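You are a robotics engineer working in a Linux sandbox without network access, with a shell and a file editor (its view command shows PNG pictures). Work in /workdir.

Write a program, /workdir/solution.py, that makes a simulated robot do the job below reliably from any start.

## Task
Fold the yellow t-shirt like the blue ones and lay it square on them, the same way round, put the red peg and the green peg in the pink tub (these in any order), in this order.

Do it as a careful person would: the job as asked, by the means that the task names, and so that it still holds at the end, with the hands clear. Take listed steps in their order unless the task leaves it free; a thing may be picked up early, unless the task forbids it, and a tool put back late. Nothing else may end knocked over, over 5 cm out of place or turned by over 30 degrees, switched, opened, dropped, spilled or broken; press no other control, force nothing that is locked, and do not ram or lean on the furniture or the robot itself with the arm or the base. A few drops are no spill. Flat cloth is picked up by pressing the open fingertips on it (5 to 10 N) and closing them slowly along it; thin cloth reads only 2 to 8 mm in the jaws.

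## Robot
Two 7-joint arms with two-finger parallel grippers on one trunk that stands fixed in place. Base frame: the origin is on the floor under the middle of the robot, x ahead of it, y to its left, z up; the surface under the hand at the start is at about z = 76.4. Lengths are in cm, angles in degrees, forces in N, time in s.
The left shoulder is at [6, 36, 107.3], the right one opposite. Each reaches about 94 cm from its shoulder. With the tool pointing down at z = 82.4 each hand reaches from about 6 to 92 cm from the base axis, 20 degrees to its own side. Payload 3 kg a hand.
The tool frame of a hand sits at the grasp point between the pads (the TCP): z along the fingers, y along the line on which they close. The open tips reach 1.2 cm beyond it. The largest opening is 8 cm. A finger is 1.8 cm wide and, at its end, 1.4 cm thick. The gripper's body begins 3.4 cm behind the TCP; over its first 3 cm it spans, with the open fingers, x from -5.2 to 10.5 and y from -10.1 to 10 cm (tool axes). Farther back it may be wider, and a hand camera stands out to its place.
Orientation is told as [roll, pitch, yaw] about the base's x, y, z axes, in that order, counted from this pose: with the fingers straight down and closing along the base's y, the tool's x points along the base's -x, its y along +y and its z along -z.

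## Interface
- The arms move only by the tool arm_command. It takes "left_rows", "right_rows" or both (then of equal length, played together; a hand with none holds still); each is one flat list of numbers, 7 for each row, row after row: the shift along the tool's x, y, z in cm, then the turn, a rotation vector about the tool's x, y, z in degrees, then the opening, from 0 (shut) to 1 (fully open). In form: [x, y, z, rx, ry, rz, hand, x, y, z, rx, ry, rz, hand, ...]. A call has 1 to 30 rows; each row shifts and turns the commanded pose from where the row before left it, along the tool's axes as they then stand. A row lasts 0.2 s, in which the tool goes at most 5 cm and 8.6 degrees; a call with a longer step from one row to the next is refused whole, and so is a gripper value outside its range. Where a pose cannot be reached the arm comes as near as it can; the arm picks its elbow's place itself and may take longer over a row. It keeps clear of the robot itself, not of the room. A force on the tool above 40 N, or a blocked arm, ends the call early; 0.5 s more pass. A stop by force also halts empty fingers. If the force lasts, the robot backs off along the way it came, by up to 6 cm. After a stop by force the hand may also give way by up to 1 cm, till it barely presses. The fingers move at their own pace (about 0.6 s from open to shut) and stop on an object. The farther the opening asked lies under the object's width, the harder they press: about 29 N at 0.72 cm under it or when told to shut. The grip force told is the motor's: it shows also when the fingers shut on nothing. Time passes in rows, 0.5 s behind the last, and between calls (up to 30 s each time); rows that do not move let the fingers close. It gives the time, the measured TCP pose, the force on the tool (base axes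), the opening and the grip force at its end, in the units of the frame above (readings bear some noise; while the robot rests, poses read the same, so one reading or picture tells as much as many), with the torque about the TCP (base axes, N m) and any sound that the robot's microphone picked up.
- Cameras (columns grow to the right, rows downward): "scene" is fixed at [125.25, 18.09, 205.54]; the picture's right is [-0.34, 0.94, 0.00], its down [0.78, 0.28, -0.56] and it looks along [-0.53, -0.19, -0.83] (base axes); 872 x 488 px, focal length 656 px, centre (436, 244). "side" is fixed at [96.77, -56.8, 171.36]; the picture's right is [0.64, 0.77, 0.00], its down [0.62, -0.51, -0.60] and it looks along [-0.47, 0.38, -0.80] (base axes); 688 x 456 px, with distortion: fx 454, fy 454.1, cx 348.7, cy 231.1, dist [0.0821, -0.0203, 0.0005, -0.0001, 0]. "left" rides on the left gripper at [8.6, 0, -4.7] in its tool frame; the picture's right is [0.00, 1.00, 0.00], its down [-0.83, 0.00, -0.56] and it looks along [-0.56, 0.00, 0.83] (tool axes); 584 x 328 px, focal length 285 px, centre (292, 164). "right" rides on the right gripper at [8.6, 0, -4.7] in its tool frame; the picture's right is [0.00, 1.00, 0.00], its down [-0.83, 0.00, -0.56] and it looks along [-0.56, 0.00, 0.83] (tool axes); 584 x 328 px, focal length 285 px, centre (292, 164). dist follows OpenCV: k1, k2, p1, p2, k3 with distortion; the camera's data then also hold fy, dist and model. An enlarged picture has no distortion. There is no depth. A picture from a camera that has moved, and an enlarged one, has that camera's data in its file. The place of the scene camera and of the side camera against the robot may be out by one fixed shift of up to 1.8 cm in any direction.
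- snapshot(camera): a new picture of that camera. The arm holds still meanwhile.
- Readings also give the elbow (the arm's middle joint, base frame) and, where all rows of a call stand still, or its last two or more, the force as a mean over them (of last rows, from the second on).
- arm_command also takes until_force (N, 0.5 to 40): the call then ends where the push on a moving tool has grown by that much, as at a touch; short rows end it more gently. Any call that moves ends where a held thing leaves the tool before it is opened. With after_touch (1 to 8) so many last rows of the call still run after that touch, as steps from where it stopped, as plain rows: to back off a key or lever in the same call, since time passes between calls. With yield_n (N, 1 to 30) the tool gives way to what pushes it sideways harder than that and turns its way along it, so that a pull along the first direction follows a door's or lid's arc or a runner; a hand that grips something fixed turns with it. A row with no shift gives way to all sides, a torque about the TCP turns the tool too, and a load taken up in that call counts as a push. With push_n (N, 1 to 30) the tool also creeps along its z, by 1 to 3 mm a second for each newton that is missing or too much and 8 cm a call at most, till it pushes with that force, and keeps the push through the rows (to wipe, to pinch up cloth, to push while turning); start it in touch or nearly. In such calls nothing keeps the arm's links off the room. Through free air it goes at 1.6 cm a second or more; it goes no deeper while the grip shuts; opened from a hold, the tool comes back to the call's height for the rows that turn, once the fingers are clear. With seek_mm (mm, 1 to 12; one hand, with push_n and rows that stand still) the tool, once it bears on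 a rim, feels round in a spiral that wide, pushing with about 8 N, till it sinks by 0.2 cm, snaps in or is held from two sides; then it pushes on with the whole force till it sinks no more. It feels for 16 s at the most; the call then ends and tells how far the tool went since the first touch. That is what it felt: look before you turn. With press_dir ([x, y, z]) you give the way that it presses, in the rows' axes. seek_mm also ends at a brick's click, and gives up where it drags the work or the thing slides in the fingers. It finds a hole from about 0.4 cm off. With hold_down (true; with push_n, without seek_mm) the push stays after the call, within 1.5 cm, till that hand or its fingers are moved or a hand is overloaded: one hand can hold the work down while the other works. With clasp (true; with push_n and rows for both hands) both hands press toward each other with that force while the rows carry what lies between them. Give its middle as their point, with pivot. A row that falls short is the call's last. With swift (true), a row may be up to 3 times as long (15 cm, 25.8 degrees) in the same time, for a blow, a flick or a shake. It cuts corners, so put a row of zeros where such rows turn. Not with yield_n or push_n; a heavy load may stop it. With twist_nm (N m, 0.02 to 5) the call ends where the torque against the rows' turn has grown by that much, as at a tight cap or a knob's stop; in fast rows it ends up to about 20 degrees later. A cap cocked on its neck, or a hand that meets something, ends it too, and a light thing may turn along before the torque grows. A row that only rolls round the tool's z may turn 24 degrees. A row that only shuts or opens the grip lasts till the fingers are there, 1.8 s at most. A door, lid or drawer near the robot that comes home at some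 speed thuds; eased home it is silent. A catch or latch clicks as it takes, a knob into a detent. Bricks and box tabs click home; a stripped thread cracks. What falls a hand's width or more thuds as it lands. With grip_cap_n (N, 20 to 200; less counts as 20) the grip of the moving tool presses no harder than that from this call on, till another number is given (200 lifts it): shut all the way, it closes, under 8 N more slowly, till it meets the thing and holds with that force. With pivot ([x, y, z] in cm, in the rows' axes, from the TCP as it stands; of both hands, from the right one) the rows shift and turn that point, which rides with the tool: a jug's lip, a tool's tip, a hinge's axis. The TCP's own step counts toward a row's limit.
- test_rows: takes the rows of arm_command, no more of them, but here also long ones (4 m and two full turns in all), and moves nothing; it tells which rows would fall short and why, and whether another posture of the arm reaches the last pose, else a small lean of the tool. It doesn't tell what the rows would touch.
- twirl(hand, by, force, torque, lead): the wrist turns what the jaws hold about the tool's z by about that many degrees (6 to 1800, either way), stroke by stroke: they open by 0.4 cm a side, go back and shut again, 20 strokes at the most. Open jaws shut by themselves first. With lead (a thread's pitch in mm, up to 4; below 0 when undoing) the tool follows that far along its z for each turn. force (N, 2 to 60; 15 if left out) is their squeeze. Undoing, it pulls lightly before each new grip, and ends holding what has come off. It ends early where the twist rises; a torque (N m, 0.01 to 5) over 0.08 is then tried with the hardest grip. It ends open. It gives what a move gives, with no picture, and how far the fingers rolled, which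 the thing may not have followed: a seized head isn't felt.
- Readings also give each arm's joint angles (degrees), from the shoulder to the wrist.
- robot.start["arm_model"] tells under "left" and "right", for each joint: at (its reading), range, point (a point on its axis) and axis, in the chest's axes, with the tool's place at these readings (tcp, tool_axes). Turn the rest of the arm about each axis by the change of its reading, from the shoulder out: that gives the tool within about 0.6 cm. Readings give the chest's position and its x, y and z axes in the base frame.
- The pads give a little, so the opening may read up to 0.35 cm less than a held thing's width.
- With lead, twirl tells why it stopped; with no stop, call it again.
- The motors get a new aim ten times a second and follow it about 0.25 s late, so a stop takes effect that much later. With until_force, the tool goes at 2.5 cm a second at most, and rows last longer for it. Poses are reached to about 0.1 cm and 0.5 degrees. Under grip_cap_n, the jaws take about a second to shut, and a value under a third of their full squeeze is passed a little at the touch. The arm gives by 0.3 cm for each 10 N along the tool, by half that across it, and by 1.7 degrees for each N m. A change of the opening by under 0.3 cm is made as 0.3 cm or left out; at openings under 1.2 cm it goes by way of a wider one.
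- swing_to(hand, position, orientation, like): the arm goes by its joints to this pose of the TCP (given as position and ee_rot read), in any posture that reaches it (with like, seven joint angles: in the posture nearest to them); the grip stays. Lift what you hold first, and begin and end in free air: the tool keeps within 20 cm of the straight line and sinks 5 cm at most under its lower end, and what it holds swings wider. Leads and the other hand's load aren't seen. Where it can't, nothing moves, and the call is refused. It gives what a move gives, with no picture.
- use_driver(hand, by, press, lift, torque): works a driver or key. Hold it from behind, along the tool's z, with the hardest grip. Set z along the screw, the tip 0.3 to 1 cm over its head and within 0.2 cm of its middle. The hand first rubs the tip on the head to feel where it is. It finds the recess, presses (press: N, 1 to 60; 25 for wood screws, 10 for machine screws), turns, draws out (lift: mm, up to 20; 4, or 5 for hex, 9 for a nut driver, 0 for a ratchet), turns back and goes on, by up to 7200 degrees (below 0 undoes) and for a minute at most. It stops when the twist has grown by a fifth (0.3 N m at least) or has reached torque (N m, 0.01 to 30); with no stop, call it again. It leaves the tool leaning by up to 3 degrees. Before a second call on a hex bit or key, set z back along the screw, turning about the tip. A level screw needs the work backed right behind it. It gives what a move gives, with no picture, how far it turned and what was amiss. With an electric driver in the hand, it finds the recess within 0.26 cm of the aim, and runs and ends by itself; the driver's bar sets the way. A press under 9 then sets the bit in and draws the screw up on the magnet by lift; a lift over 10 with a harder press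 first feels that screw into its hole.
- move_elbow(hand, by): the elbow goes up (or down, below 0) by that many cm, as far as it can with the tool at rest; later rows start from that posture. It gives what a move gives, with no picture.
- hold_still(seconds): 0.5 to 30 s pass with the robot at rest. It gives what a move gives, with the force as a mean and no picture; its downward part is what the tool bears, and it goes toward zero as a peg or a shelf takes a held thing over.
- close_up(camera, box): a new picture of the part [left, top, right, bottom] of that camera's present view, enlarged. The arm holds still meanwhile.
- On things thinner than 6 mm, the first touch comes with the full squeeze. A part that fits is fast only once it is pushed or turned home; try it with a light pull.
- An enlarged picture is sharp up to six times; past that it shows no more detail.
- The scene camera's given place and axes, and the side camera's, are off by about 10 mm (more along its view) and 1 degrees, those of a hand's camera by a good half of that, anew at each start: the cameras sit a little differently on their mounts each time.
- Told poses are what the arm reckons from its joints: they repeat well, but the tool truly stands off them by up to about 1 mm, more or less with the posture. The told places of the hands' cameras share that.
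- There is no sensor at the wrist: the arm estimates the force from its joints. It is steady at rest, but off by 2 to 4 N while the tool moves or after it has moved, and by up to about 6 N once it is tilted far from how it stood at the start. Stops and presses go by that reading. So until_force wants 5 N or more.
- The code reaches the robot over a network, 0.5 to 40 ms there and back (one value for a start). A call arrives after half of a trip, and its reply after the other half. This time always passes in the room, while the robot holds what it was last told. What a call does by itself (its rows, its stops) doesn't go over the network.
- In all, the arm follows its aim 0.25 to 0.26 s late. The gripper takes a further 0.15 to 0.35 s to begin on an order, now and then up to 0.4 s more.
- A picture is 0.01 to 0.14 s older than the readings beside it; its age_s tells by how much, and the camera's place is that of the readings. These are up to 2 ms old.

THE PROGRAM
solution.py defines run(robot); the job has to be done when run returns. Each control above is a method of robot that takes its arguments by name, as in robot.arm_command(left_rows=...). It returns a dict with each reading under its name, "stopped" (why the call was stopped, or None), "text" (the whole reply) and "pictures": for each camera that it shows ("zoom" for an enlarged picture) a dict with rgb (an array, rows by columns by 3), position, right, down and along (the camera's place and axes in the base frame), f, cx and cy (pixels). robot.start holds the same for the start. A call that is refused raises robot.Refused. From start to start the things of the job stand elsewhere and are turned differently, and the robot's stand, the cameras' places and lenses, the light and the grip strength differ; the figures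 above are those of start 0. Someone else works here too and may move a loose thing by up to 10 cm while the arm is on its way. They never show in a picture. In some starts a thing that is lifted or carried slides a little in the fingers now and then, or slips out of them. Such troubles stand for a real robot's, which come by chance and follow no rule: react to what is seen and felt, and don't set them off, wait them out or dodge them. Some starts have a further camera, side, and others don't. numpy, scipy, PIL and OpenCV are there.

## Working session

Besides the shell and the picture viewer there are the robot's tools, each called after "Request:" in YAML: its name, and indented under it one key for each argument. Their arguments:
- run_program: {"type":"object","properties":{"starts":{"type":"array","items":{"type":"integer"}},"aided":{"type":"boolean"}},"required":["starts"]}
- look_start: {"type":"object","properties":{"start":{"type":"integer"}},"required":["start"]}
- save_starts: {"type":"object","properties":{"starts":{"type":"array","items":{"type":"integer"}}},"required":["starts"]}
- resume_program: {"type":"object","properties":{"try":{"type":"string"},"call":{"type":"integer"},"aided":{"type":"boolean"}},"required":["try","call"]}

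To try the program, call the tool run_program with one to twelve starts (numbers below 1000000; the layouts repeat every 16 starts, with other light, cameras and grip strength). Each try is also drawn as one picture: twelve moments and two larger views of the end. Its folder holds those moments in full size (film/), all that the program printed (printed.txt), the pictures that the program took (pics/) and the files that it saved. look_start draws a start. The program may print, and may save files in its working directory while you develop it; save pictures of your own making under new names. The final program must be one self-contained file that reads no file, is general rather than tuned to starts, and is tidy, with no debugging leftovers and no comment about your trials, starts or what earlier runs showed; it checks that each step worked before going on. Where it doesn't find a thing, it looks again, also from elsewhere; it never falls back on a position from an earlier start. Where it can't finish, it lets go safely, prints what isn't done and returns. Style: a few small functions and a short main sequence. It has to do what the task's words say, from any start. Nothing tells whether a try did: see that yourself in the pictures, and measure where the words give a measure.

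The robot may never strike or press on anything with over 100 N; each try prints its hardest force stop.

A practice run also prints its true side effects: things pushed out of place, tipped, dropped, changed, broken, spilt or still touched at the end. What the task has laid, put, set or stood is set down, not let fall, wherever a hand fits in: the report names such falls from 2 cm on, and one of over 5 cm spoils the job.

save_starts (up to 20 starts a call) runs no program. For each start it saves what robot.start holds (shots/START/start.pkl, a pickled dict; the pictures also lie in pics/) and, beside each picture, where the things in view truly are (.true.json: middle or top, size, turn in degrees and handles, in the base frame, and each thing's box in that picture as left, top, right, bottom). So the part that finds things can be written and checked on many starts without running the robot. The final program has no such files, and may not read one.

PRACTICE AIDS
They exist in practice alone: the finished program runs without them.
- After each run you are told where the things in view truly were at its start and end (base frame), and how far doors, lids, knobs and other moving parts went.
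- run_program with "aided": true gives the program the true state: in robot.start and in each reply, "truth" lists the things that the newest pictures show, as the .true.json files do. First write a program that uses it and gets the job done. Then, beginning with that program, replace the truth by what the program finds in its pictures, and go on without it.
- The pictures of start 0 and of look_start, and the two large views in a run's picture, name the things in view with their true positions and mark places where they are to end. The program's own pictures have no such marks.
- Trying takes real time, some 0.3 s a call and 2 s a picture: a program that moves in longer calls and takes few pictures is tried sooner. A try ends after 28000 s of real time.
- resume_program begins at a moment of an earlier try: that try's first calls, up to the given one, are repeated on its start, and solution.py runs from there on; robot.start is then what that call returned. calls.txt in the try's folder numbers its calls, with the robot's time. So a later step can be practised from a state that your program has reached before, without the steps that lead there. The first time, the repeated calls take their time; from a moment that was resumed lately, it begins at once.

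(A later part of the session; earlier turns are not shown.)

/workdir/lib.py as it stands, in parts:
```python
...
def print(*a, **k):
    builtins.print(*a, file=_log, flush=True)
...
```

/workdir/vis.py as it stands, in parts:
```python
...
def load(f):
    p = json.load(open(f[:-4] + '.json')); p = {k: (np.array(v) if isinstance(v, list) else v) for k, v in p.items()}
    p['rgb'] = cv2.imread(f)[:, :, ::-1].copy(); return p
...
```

View /workdir/v/m.png

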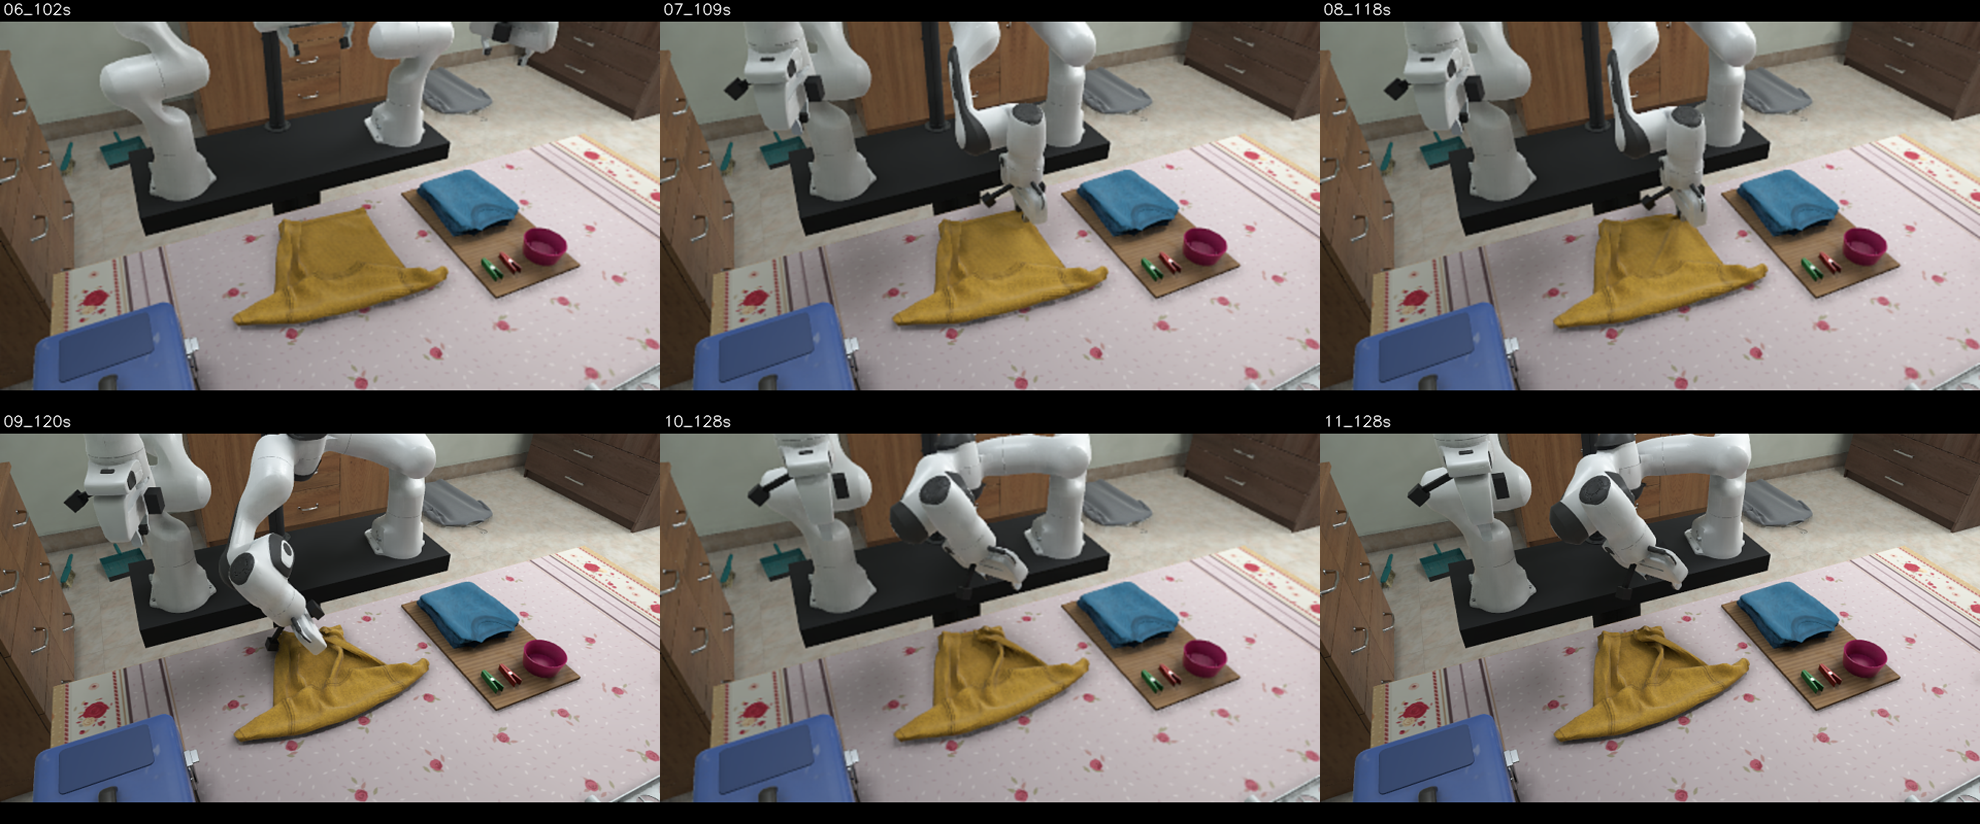

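```bash
cd /workdir; ls; wc -l *.py; cat core.py
```

```text
__pycache__
core.py
core_old.py
dev.py
exp.py
lib.py
mont.py
motion.py
pics
rep.sh
runs
sheet.py
shots
solution.py
start0
v
vis.py
  291 core.py
  183 core_old.py
   27 dev.py
   28 exp.py
   57 lib.py
   17 mont.py
   43 motion.py
   16 sheet.py
   19 solution.py
   18 vis.py
  699 total
import cv2
import numpy as np
from scipy import ndimage
from scipy.optimize import least_squares
from scipy.spatial.transform import Rotation
from dev import log, save

HANDS = ("left", "right")
SIDE = {"left": 1, "right": -1}
OTHER = {"left": "right", "right": "left"}
SHOULDER = {hand: np.array([6.0, 36.0 * SIDE[hand], 107.3]) for hand in HANDS}
CAMERA = np.array([8.6, 0, -4.7])
TABLE = 76.4
TIP = 1.2
CELL = 0.25
ORIGIN = np.array([10.0, -110.0])
GRID = ORIGIN + CELL * np.stack(np.mgrid[:380, :800], -1)
HALF = np.array([(0, 1.7), (2.7, 1.3), (5.2, 0), (14.1, 4.6), (25.3, 11.4), (20.8, 19.8), (16.6, 18.7), (15.5, 41), (0, 41)])
OUTLINE = np.vstack([HALF, HALF[-2:0:-1] * (-1, 1)])
norm = np.linalg.norm


class Trouble(Exception):
    """A step did not work out."""


def unit(v):
    return np.asarray(v, float) / (norm(v) + 1e-9)
def heading(v):
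    return np.degrees(np.arctan2(v[1], v[0]))
def toward(a):
    return np.array([np.cos(np.radians(a)), np.sin(np.radians(a))])
def wrap(a, period=360):
    return (a + period / 2) % period - period / 2
def tilt(lean):
    return Rotation.from_rotvec([lean[1], -lean[0], 0], degrees=True).as_matrix()
def axes(p):
    return tilt(p[4:]) @ Rotation.from_euler("z", p[3], degrees=True).as_matrix() @ np.diag([-1.0, 1.0, -1.0])
def mid_yaw(hand, xy):
    return heading(xy[:2] - SHOULDER[hand][:2]) - 45 * SIDE[hand]
def near_yaw(hand, xy, yaw, period=360):
    return mid_yaw(hand, xy) + wrap(yaw - mid_yaw(hand, xy), period)
def pose(xy, height, yaw, lean=(0, 0)):
    return np.array([xy[0], xy[1], TABLE + height, yaw, *lean], float)
def raised(p, height):
    return np.array([*p[:2], TABLE + height, *p[3:]])
def stretch(hand, p):
    fingers = axes(p)[:, 2]
    flange = p[:3] - SHOULDER[hand] - 21 * fingers
    return norm(flange - 8.8 * unit(flange - (flange @ fingers) * fingers))
def eased(hand, p, most=60, along=None):
    out = unit(p[:2] - SHOULDER[hand][:2])
    out = out if along is None else along * np.sign(along @ out)
    for lean in range(0, most + 1, 2):
        q = p + [0, 0, 0, 0, *(lean * out)]
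        if stretch(hand, q) < 69:
            break
    return q
def row(a, b, grip):
    R = axes(a)
    return [*(R.T @ (b - a)[:3]), *Rotation.from_matrix(R.T @ axes(b)).as_rotvec(degrees=True), grip]
def parked(hand):
    return pose((38, 42 * SIDE[hand]), 36, -70 * SIDE[hand])


class Arms:
    def __init__(self, robot):
        self.robot, self.state = robot, robot.start
        self.grip = {h: 0.0 if self.opening(h) < 1.2 else min(1.0, self.opening(h) / 8) for h in HANDS}
        self.mount = {h: np.zeros(6) for h in HANDS}
    def opening(self, hand):
        return self.state[hand + "_opening"]
    def pose(self, hand):
        R = Rotation.from_euler("xyz", self.state[hand + "_ee_rot"], degrees=True).as_matrix()
        lean = -unit(R[:2, 2]) * np.degrees(np.arccos(min(1, R[2, 2])))
        position = np.array(self.state[hand + "_position"])
        return np.array([*position, near_yaw(hand, position, heading((tilt(lean).T @ R)[:, 0])), *lean])
    def rows(self, legs, coarse=False):
        hands = [h for h in HANDS if any(h in leg for leg in legs)]
        now, grip, rows = {h: self.pose(h) for h in hands}, dict(self.grip), {h: [] for h in hands}
        for leg in legs:
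            goal = {h: leg.get(h, now[h]) for h in hands}
            step, turn = (400, 60) if coarse else (leg.get("step", 4.8), 7.8)
            n = 1 + int(max(max(norm((goal[h] - now[h])[:3]) / step, norm((goal[h] - now[h])[3:]) / turn) for h in hands))
            for h in hands:
                grip[h] = leg.get("grip", grip[h]) if h in leg else grip[h]
                path = np.linspace(now[h], goal[h], n + 1)
                rows[h] += [row(a, b, grip[h]) for a, b in zip(path, path[1:])]
            now = goal
        return rows, now
    def reaches(self, legs):
        rows = {h + "_rows": np.ravel(r).tolist() for h, r in self.rows(legs, coarse=True)[0].items()}
        try:
            text = self.robot.test_rows(**rows)["text"]
        except self.robot.Refused as e:
            text = f"short {e}"
        if "short" in text: log("   test:", text[:200])
        return "short" not in text
    def send(self, rows, **options):
        for first in range(0, len(next(iter(rows.values()))), 30):
            flat = {h + "_rows": np.ravel(r[first:first + 30]).tolist() for h, r in rows.items()}
            self.state = self.robot.arm_command(**flat, **options)
            self.grip.update({h: flat[h + "_rows"][-1] for h in rows})
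            if self.state["stopped"] or "out of reach" in self.state["text"]:
                return False
        return True
    def follow(self, legs, **options):
        rows, goal = self.rows(legs)
        self.send(rows, **options)
        if not options and any(norm((self.pose(h) - goal[h])[:3]) > 2 for h in goal):
            raise Trouble(self.state["stopped"] or "a pose was out of reach")
    def jaws(self, hands, opening, **options):
        return self.send({h: [[0] * 6 + [opening / 8]] for h in hands}, **options)
    def clear(self):
        return {h: raised(self.pose(h), max(14, self.pose(h)[2] - TABLE)) for h in HANDS}
    def picture(self, hand):
        return corrected(self.robot.snapshot(camera=hand)["pictures"][hand], self.mount[hand])
    def look(self, hand, xy, height):
        self.follow([self.clear(), {hand: view_pose(hand, xy, height), OTHER[hand]: parked(OTHER[hand]), "grip": 1}])
        return self.picture(hand)


def view_pose(hand, xy, height, turn=0, lean=29):
    yaw = np.clip((turn - 180) * SIDE[hand], mid_yaw(hand, xy) - 160, mid_yaw(hand, xy) + 160)
    p = pose(xy, height, yaw, -lean * toward(yaw))
    p[:3] -= axes(p) @ CAMERA
    return p
def project(p, P):
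    d = P - p["position"]
    z = np.maximum(d @ p["along"], 1e-3)
    return np.stack([p["cx"] + p["f"] * (d @ p["right"]) / z, p["cy"] + p["f"] * (d @ p["down"]) / z], -1)
def lifted(xy, height):
    return np.insert(np.asarray(xy, float), 2, TABLE + height, axis=-1)
def plan_view(p, h=0.3, fingers=True):
    uv = project(p, lifted(GRID, h)).astype(np.float32) - 0.5
    rgb = p["rgb"].copy()
    if fingers:
        rgb[266:, 90:195] = rgb[266:, 390:495] = 0
    return cv2.remap(rgb, uv[..., 0], uv[..., 1], cv2.INTER_LINEAR)
def hsv(rgb):
    return np.moveaxis(cv2.cvtColor(cv2.GaussianBlur(rgb, (0, 0), 0.8).astype(np.float32) / 255, cv2.COLOR_RGB2HSV), -1, 0)
def largest(mask, clean=3):
    mask = cv2.morphologyEx(mask.astype(np.uint8), cv2.MORPH_OPEN, np.ones((clean, clean)))
    n, labels, stats, _ = cv2.connectedComponentsWithStats(mask)
    return ndimage.binary_fill_holes(labels == 1 + np.argmax(stats[1:, 4])) if n > 1 else mask > 0
def yellow(rgb):
    h, s, v = hsv(rgb)
    return largest((h > 31) & (h < 58) & (s * h / 60 / (1.001 - s) > 0.85) & (v > 0.1))
def blue(rgb):
    h, s, v = hsv(rgb)
    return largest((h > 180) & (h < 212) & (s > 0.33) & (v > 0.12))
def cell(xy):
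    return np.round((np.asarray(xy) - ORIGIN) / CELL).astype(int)
def placed(points, shirt):
    """Shirt coordinates (across, down from the neck) to the table; shirt is (x, y, heading of the collar)."""
    points = np.asarray(points, float)
    return shirt[:2] + points[..., :1] * toward(shirt[2] + 90) - points[..., 1:] * toward(shirt[2])
def local(points, shirt):
    return (points - shirt[:2]) @ np.column_stack([toward(shirt[2] + 90), -toward(shirt[2])])
def depth(mask):
    inside = mask.astype(np.uint8)
    d = cv2.distanceTransform(inside, cv2.DIST_L2, 5) - cv2.distanceTransform(1 - inside, cv2.DIST_L2, 5)
    return CELL * (d - 0.5 * np.sign(d))
def sample(field, xy):
    return ndimage.map_coordinates(field, np.moveaxis((np.atleast_2d(xy) - ORIGIN) / CELL, -1, 0), order=1, mode="nearest")
RIM = np.vstack([np.linspace(a, b, int(norm(b - a)), endpoint=False) for a, b in zip(OUTLINE, np.roll(OUTLINE, -1, 0))])
def match(mask, top, bottom):
    """Score and pose of the part of the outline between two distances from the neck."""
    k = 2; res = CELL * k
    r0, c0 = np.maximum(np.argwhere(mask).min(0) - 80, 0); r1, c1 = np.argwhere(mask).max(0) + 80
    small = cv2.resize(mask[r0:r1, c0:c1].astype(np.float32), None, fx=1 / k, fy=1 / k, interpolation=cv2.INTER_AREA)
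    mid = (top + bottom) / 2; n = 60 if bottom - top > 30 else 44
    half = 15 if bottom < 20 else 19
    shape = np.zeros((2 * n + 1, 2 * n + 1), np.uint8)
    cv2.fillPoly(shape, [np.round(((OUTLINE - (0, mid)) / res + n) * 16).astype(np.int32)], 1, shift=4)
    d = (ndimage.distance_transform_edt(shape) - ndimage.distance_transform_edt(1 - shape)) * res
    v, u = (np.mgrid[:2 * n + 1, :2 * n + 1] - n) * res; v = v + mid
    w = np.where(d > 0, np.where(d < 2.5, 1, .15), np.where(d > -2.5, -1., 0)) * (v > top) * (v < bottom) * (abs(u) < half)
    w = np.where(w > 0, w / w[w > 0].sum(), w / -w[w < 0].sum()).astype(np.float32)
    best = (-1,)
    for a in range(0, 360, 4):
        M = cv2.getRotationMatrix2D((n, n), a + 180, 1)
        sc = cv2.filter2D(small, -1, cv2.warpAffine(w, M, w.shape), borderType=cv2.BORDER_CONSTANT)
        _, s, _, (c, r) = cv2.minMaxLoc(sc)
        if s > best[0]:
            centre = ORIGIN + CELL * (np.array([r0, c0]) + k * np.array([r, c]) + (k - 1) / 2)
            best = (s, np.array([*(centre + mid * toward(a)), a]))
    field, rim = depth(mask), RIM[(RIM[:, 1] > top) & (RIM[:, 1] < bottom) & (abs(RIM[:, 0]) < half)]
    return best[0], least_squares(lambda s: sample(field, placed(rim, s)), best[1], loss="soft_l1", f_scale=0.4, diff_step=1e-4).x
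def show(name, rgb, mask=None, polys=(), pts=(), centre=None):
    im = rgb.copy()
    if mask is not None:
        cv2.drawContours(im, cv2.findContours(mask.astype(np.uint8), 0, 1)[0], -1, (0, 255, 0), 1)
        if centre is None and mask.any(): centre = GRID[mask].mean(0)
    for p in polys: cv2.polylines(im, [cell(p)[:, ::-1].astype(np.int32)], True, (0, 0, 255), 1)
    for p in pts: cv2.circle(im, tuple(int(v) for v in cell(p[:2])[::-1]), 3, (255, 0, 0), -1)
    if centre is not None:
        r, c = cell(centre); im = np.pad(im, ((150, 150), (150, 150), (0, 0)))[r + 30:r + 270, c + 10:c + 290]
    save(name, im)

def corrected(p, mount):
    B = np.column_stack([p["right"], p["down"], p["along"]])
    C = B @ Rotation.from_rotvec(mount[3:], degrees=True).as_matrix()
    return {**p, "position": p["position"] + B @ mount[:3], "right": C[:, 0], "down": C[:, 1], "along": C[:, 2]}
def on_plane(p, uv, h=0.0):
    uv = np.asarray(uv, float)
    ray = p["along"] + (uv[..., :1] - p["cx"]) / p["f"] * p["right"] + (uv[..., 1:] - p["cy"]) / p["f"] * p["down"]
    return (p["position"] + ray * (TABLE + h - p["position"][2]) / ray[..., 2:])[..., :2]
def pattern(p):
    rgb = plan_view(p, 0)
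    grey = np.log(rgb[..., 1].astype(np.float32) + 8)
    h, s, v = hsv(rgb)
    cloth = cv2.morphologyEx(((s < 0.33) & (v > 0.25)).astype(np.uint8), cv2.MORPH_CLOSE, np.ones((15, 15)))
    fine = cv2.GaussianBlur(grey, (0, 0), 1) - cv2.GaussianBlur(grey, (0, 0), 5)
    return fine, cv2.erode(cloth & (rgb.max(2) > 0), np.ones((19, 19)))
def calibrate(pictures):
    views, ties = [pattern(p) for p in pictures], []
    for a in range(len(views)):
        for b in range(a):
            both = views[a][1] & views[b][1]
            corners = cv2.goodFeaturesToTrack(views[a][0], 70, 0.003, 12, mask=both)
            for c, r in ([] if corners is None else corners[:, 0].astype(int)):
                window = views[b][0][max(r - 21, 0):r + 22, max(c - 21, 0):c + 22]
                if window.shape != (43, 43): continue
                fit = cv2.matchTemplate(window, views[a][0][r - 9:r + 10, c - 9:c + 10], cv2.TM_CCOEFF_NORMED)
                _, score, _, spot = cv2.minMaxLoc(cv2.resize(fit, None, fx=5, fy=5, interpolation=cv2.INTER_CUBIC))
                if score > 0.7:
                    moved = GRID[r, c] + CELL * ((np.array(spot[::-1]) - 2) / 5 - 12)
                    ties.append((a, b, *project(pictures[a], lifted(GRID[r, c], 0)), *project(pictures[b], lifted(moved, 0))))
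    ties = np.array(ties)
    def misfit(mount):
        cameras, errors = [corrected(p, mount) for p in pictures], [0.5 * mount]
        for a, b in np.unique(ties[:, :2], axis=0).astype(int):
            pair = ties[(ties[:, 0] == a) & (ties[:, 1] == b)]
            errors.append((project(cameras[b], lifted(on_plane(cameras[a], pair[:, 2:4]), 0)) - pair[:, 4:]).ravel())
        return np.concatenate(errors)
    mount = least_squares(misfit, np.zeros(6), loss="soft_l1", f_scale=0.6).x
    mount = least_squares(misfit, mount, loss="cauchy", f_scale=0.6).x
    log("calib", np.round(mount, 2).tolist(), len(ties), np.median(abs(misfit(0 * mount))), np.median(abs(misfit(mount))))
    return mount
def calibrate_cameras(arms, spots):
    pictures = {h: [] for h in spots}
    for height, turn, lean in ((60, 0, 29), (32, 20, 30), (26, 70, 4), (32, 130, 30)):
        aim = {h: spots[h] + height * np.tan(np.radians(29 - lean)) * -toward((turn - 180) * SIDE[h]) for h in spots}
        arms.follow([{**{h: view_pose(h, aim[h], height, turn, lean) for h in spots}, "grip": 1}])
        for h in spots:
            pictures[h].append(arms.picture(h))
    arms.mount.update({h: calibrate(pictures[h]) for h in spots})


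def hover(p, height):
    """The pose drawn back along the fingers until it is so high."""
    fingers = axes(p)[:, 2]
    return p + [*(fingers * (TABLE + height - p[2]) / fingers[2]), 0, 0, 0]
def approach(arms, spots, bite, thick):
    above = {h: eased(h, hover(p, 11)) for h, p in spots.items()}
    rest = {h: parked(h) for h in HANDS if h not in spots}
    return [arms.clear(), {**rest, **above, "grip": bite / 8}, {h: hover(p, TIP + thick + 0.9) for h, p in spots.items()}]
def pinch(arms, spots, bite=3.4, thick=1.2, drift=None, n=7):
    arms.follow(approach(arms, spots, bite, thick))
    for attempt in range(3):
        rows = {}
        for h, p in spots.items():
            slide = axes(p).T @ np.append((0, 0) if drift is None else drift[h], 0) / n
            rows[h] = [[0, 0, 0.3, 0, 0, 0, bite / 8]] * int(2 + thick) + [[0, 0, 0, 0, 0, 0, bite / 8]] * 5
            rows[h] += [[*slide[:2], 0.02, 0, 0, 0, g / 8] for g in np.linspace(bite, 0, n + 1)[1:]]
        arms.send(rows, push_n=8)
        spots = {h: p for h, p in spots.items() if arms.opening(h) < 0.1}
        if not spots:
            return
        log("   PINCH MISSED", list(spots))
        bite, n = bite + 1, n + 4
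        arms.follow([{h: hover(p, TIP + thick + 0.9) for h, p in spots.items()}, {**{h: hover(p, TIP + thick + 0.9) for h, p in spots.items()}, "grip": bite / 8}])
    raise Trouble("a pinch took no cloth")
def inset(field, start, way, deep=2.9):
    """The point so far inside the first edge met from start."""
    line = start + np.arange(0, 30, 0.2)[:, None] * way
    inside = sample(field, line)
    if inside.max() < 0.8:
        return None
    first = np.argmax(inside > 0)
    part = inside[first:first + int(deep / 0.2) + 1]
    return line[first + np.argmax(part + 0.02 * np.arange(len(part)))]
def pair(a, b, height, apart=12):
    """Poses of both hands at the ends of a line, cameras outward."""
    line = heading(a - b)
    line = 90 + wrap(line - 90)
    return {"left": pose(a, height, line - 180, -apart * toward(line)), "right": pose(b, height, line, apart * toward(line))}
def abreast(centre, span, height, line=90):
    ends = pair(centre + span / 2 * toward(line), centre - span / 2 * toward(line), height)
    return {h: eased(h, p) for h, p in ends.items()}
```

```bash
cd /workdir; cat exp.py; cat dev.py; cat solution.py; cat rep.sh; cat sheet.py
```

```text
from core import *
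def see(arms, c, name, h=58):
    rgb = plan_view(arms.look('right', c, h)); m = yellow(rgb); show(name, rgb, m); return rgb, m
def fold(arms, hand, a, b, across, thick=.4, bite=3.0):
    d = unit(b - a); L = norm(b - a)
    yaw = near_yaw(hand, a, heading(d) + 90, 180) if across else near_yaw(hand, a, heading(d) + 180)
    pinch(arms, {hand: pose(a, 1.5, yaw)}, bite, thick, {hand: d * bite / 2} if across else None)
    a = arms.pose(hand)[:2]; L = norm(b - a); lean = 22 if across else 35
    arms.follow([{hand: pose(a + f * (b - a), 1.5 + hh, yaw, -lean * min(1, 1.5 * f) * d), 'step': 2.5} for f, hh in ((.15, .25 * L), (.5, .42 * L), (.85, .25 * L + .5), (1, 1.6))])
    arms.robot.snapshot(camera='scene')
    arms.jaws([hand], 3)
def upper(m, shirt, U):
    return sorted([inset(depth(m), placed((u, -3), shirt), -toward(shirt[2]), 3.2) for u in (-U, U)], key=lambda p: -p[1])
def hold(arms, P):
    for al, ar in ((10, 10), (10, 0), (12, -12), (0, -12), (0, -20), (18, -20)):
        spots = {'left': pair(*P, 1.5, al)['left'], 'right': pair(*P, 1.5, ar)['right']}
        spots = {h: eased(h, p, 12, toward(p[3])) for h, p in spots.items()}
        if arms.reaches(approach(arms, spots, 3.4, .4)): break
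    pinch(arms, spots, thick=.4)
def lay(arms, span, L, x0, x1, y, flap):
    s = np.sign(x1 - x0); A = lambda x, h, step=4.8: {**abreast(np.array([x, y]), span, h), 'step': step}
    arms.follow([{h: eased(h, raised(arms.pose(h), 20)) for h in HANDS}, A((x0 + x1) / 2, L + 5), A(x0, L + 4, 3)])
    arms.robot.snapshot(camera='scene')
    if flap: legs = [A(x0 + s * (L - flap + 4), flap + 2, 4), A(x1, flap + 1, 3), A(x1 - s * (flap - 2), 2.6, 2), A(x1, 2.4, 2)]
    else: legs = [A(x0 + s * (L + 1), 4, 4), A(x1, 2.6, 3)]
    arms.follow(legs)
    arms.robot.snapshot(camera='scene')
    arms.jaws(HANDS, 3.4)
"""Practice harness: logs calls and the truth, saves debug pictures."""
import os, time, builtins, json, cv2, numpy as np
np.set_printoptions(precision=1, suppress=True)
_log = open('log.txt', 'a')
def log(*a, **k): builtins.print(*a, file=_log, flush=True)
def start_no():
    import re
    return int(re.search(r'start(\d+)', os.getcwd()).group(1))
count = [0]
def save(name, rgb):
    count[0] += 1; cv2.imwrite(f'd{count[0]:02d}_{name}.png', np.ascontiguousarray(rgb[:, :, ::-1]))
class Spy:
    def __init__(s, robot):
        s.r = robot; s.start = robot.start; s.Refused = robot.Refused; s.t0 = time.time(); s.n = 0; s.truth = robot.start.get('truth')
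    def __getattr__(s, name):
        def call(**kw):
            r = getattr(s.r, name)(**kw); s.n += 1
            if name in ('snapshot', 'close_up'):
                s.truth = r.get('truth') or s.truth
                y = [t for t in r.get('truth') or [] if t['name'] == 'yellow t-shirt']
                log(f'#{s.n} {name} {kw}', *([y[0]['own_corners'], y[0]['neck'], y[0]['lies_open'], y[0]['top_z']] if y else []))
                if r.get('truth'): json.dump(r['truth'], open(f'truth{s.n:03d}.json', 'w'))
            elif 't' in r:
                hs = [h for h in ('left', 'right') if h + '_rows' in kw or kw.get('hand') == h]
                log(f"#{s.n} t={r['t']} real {time.time() - s.t0:.0f}", *[f"{h[0]}{len(kw.get(h + '_rows', [])) // 7}: {np.array(r[h+'_position'])} {np.round(r[h+'_ee_rot'])} F{r[h+'_force'][2]} o{r[h+'_opening']}" for h in hs], {k: v for k, v in kw.items() if 'rows' not in k} or '', r['stopped'] or '', *[l for l in __import__('re').sub(r'(left|right) joints allow[^]]*]', '', r['text']).split('\n') if (':' not in l[:24] or 'sound' in l or 'short' in l) and l.strip() and 'joints allow' not in l])
            return r
        return call
import sys; sys.path.insert(0, '/workdir')
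from exp import *
import dev
def run(robot):
    robot = dev.Spy(robot); arms = Arms(robot); c = np.array([55., -11])
    arms.mount = {'right': np.array([-0.04, -0.45, -0.67, 0.28, 0.19, -0.17]), 'left': np.array([0.34, -0.2, 0.73, 0.12, -0.15, 0.24])}
    arms.follow([{'right': view_pose('right', np.array([64., -30]), 55)}])
    rgb, m = see(arms, c, 'a')
    s, shirt = match(m, 28, 44); log(s, shirt)
    side = np.sign(toward(shirt[2] + 90)[1])
    r, l = np.array([-side, 1]), np.array([side, 1])
    fold(arms, 'right', placed(r * (13, 38.5), shirt), placed(r * (3, 38.5), shirt), True)
    see(arms, c, 'hem_r')
    fold(arms, 'left', placed(l * (14.2, 38), shirt), placed(l * (2, 38), shirt), False)
    see(arms, c, 'hem_l')
    fold(arms, 'right', placed(r * (20, 14), shirt), placed(r * (0, 14), shirt), False, 1)
    see(arms, c, 'sleeve_r')
    fold(arms, 'left', placed(l * (20, 14), shirt), placed(l * (0, 14), shirt), False, 1)
    see(arms, c, 'sleeve_l')
date; cut -c1-${2:-200} runs/$1*/log.txt | grep -v snapshot; python3 sheet.py $1 400 5; cp v/m.png v/a.png; python3 mont.py 4 500 runs/$1*/pics/*scene.png; python3 mont.py 1 2000 v/a.png v/m.png
import sys, glob, cv2, re, numpy as np
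from mont import mont
# sheet.py RUN width cols [starts|all] [pattern]
run, w, cols = sys.argv[1], int(sys.argv[2]), int(sys.argv[3])
want = sys.argv[4].split(',') if len(sys.argv) > 4 and sys.argv[4] != 'all' else None
pat = sys.argv[5] if len(sys.argv) > 5 else '.'
ims = []
for d in sorted(glob.glob(f'/workdir/runs/{run}_*'), key=lambda d: int(re.search(r'start(\d+)', d).group(1))):
    k = re.search(r'start(\d+)', d).group(1)
    if want and k not in want: continue
    for f in sorted(glob.glob(d + '/d[0-9]*.png')):
        if not re.search(pat, f.split('/')[-1]): continue
        im = cv2.imread(f); im = cv2.resize(im, (w, im.shape[0] * w // im.shape[1]), interpolation=cv2.INTER_AREA)
        t = k + ' ' + f.split('/')[-1][1:-4]
        cv2.putText(im, t, (2, 12), 0, .45, (0, 0, 0), 3, cv2.LINE_AA); cv2.putText(im, t, (2, 12), 0, .45, (255, 255, 255), 1, cv2.LINE_AA); ims.append(im)
mont(ims, '/workdir/v/m.png', cols, w)
```

View /workdir/start0/pics/000_scene.png

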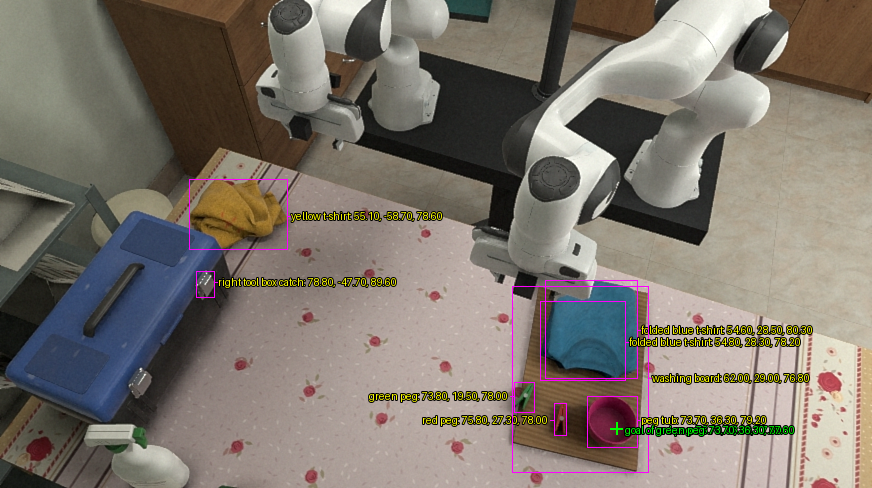

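```bash
cd /workdir; ls runs; ls shots/0 shots/0/pics; python3 -c "
import json
t=json.load(open('shots/0/pics/000_scene.true.json'))
print(json.dumps(t)[:3500])"; ls runs/005_start3/pics | head -50; cat mont.py
```

```text
002_start0
003_start0
003_start1
003_start4
003_start7
004_start1
004_start2
004_start3
004_start4
005_start0
005_start1
005_start12
005_start13
005_start14
005_start2
005_start3
005_start4
005_start5
005_start6
005_start7
005_start9
006_start3
007_start0
007_start1
007_start2
007_start3
007_start4
007_start5
007_start6
007_start7
007_start8
007_start9
008_start3
009_start7
010_start7
011_start7
012_start3
shots/0:
pics
start.pkl

shots/0/pics:
000_left.json
000_left.png
000_left.true.json
000_right.json
000_right.png
000_right.true.json
000_scene.json
000_scene.png
000_scene.true.json
000_side.json
000_side.png
000_side.true.json
{"time_s": 0.0, "things": [{"name": "yellow t-shirt", "centre": [55.1, -58.7, 78.6], "corners": [[66.1, -57.0, 77.4], [51.2, -46.4, 76.9], [43.9, -58.9, 77.9], [54.2, -68.1, 78.0]], "top_z": 82.9, "own_corners": [[49.8, -60.3, 76.7], [55.6, -58.1, 76.6], [57.5, -65.2, 76.5], [52.3, -46.7, 76.6]], "lies_open": 0.22, "neck": [60.1, -55.8, 76.6], "box": [189, 179, 287, 249]}, {"name": "red peg", "centre": [75.8, 27.3, 78.0], "size": [6.0, 1.9, 1.6], "yaw": 8.0, "tilt": 0, "foot_top_z": [77.2, 78.8], "box": [554, 403, 566, 435]}, {"name": "pink tub", "top": [73.7, 36.3, 77.6], "size": [7.2, 7.2], "yaw": -69.0}, {"name": "green peg", "centre": [73.8, 19.5, 78.0], "size": [6.0, 1.9, 1.6], "yaw": -11.0, "tilt": 0, "foot_top_z": [77.2, 78.8], "box": [514, 382, 534, 412]}, {"name": "folded blue t-shirt", "centre": [54.6, 28.5, 80.3], "size": [18.9, 22.9, 2.1], "yaw": -81.0, "tilt": 0, "foot_top_z": [79.3, 81.4], "box": [545, 280, 637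, 378]}, {"name": "washing board", "centre": [62.0, 29.0, 76.8], "size": [24.0, 40.0, 0.8], "yaw": -82.0, "tilt": 0, "foot_top_z": [76.4, 77.2], "box": [512, 286, 648, 472]}, {"name": "folded blue t-shirt", "centre": [54.8, 28.3, 78.2], "size": [18.9, 22.9, 2.1], "yaw": -84.0, "tilt": 0, "foot_top_z": [77.0, 79.4], "box": [540, 301, 625, 380]}, {"name": "right tool box catch", "centre": [78.8, -47.7, 89.6], "handles": [[78.8, -47.0, 91.3]], "moves": "turns", "axis": [-1.0, 0.0, 0.0], "pivot": [78.8, -48.3, 86.6], "now": 0.0, "shut_open": [0.0, 100.0], "box": [196, 271, 214, 297]}, {"name": "peg tub", "centre": [73.7, 36.3, 79.2], "size": [9.4, 9.2, 4.1], "yaw": -69.0, "tilt": 0, "foot_top_z": [77.2, 81.3], "box": [587, 396, 637, 447]}]}
000_left.json
000_left.png
000_right.json
000_right.png
000_scene.json
000_scene.png
000_side.json
000_side.png
002_left.json
002_left.png
003_right.json
003_right.png
006_left.json
006_left.png
007_right.json
007_right.png
009_left.json
009_left.png
010_right.json
010_right.png
013_left.json
013_left.png
014_right.json
014_right.png
024_right.json
024_right.png
034_right.json
034_right.png
039_left.json
039_left.png
040_right.json
040_right.png
041_scene.json
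041_scene.png
046_right.json
046_right.png
052_left.json
052_left.png
053_right.json
053_right.png
054_scene.json
054_scene.png
059_right.json
059_right.png
060_zoom.json
060_zoom.png
import cv2, sys, numpy as np
def mont(files, out, cols=2, w=None, label=True):
    ims=[cv2.imread(f) if isinstance(f,str) else f for f in files]
    w=w or max(i.shape[1] for i in ims)
    ims=[cv2.resize(i,(w,int(i.shape[0]*w/i.shape[1])),interpolation=cv2.INTER_AREA if i.shape[1]>w else cv2.INTER_CUBIC) for i in ims]
    if label:
        for i,f in zip(ims,files):
            if isinstance(f,str): cv2.putText(i,f.split('/')[-1][:-4],(3,14),0,.5,(255,255,255),1,cv2.LINE_AA)
    rows=[]
    for k in range(0,len(ims),cols):
        r=ims[k:k+cols]; h=max(i.shape[0] for i in r)
        row=np.zeros((h,w*cols,3),np.uint8)
        for j,i in enumerate(r): row[:i.shape[0],j*w:(j+1)*w]=i
        rows.append(row)
    cv2.imwrite(out,np.vstack(rows))
if __name__=='__main__':
    mont(sys.argv[3:],'/workdir/v/m.png',int(sys.argv[1]),int(sys.argv[2]))
```

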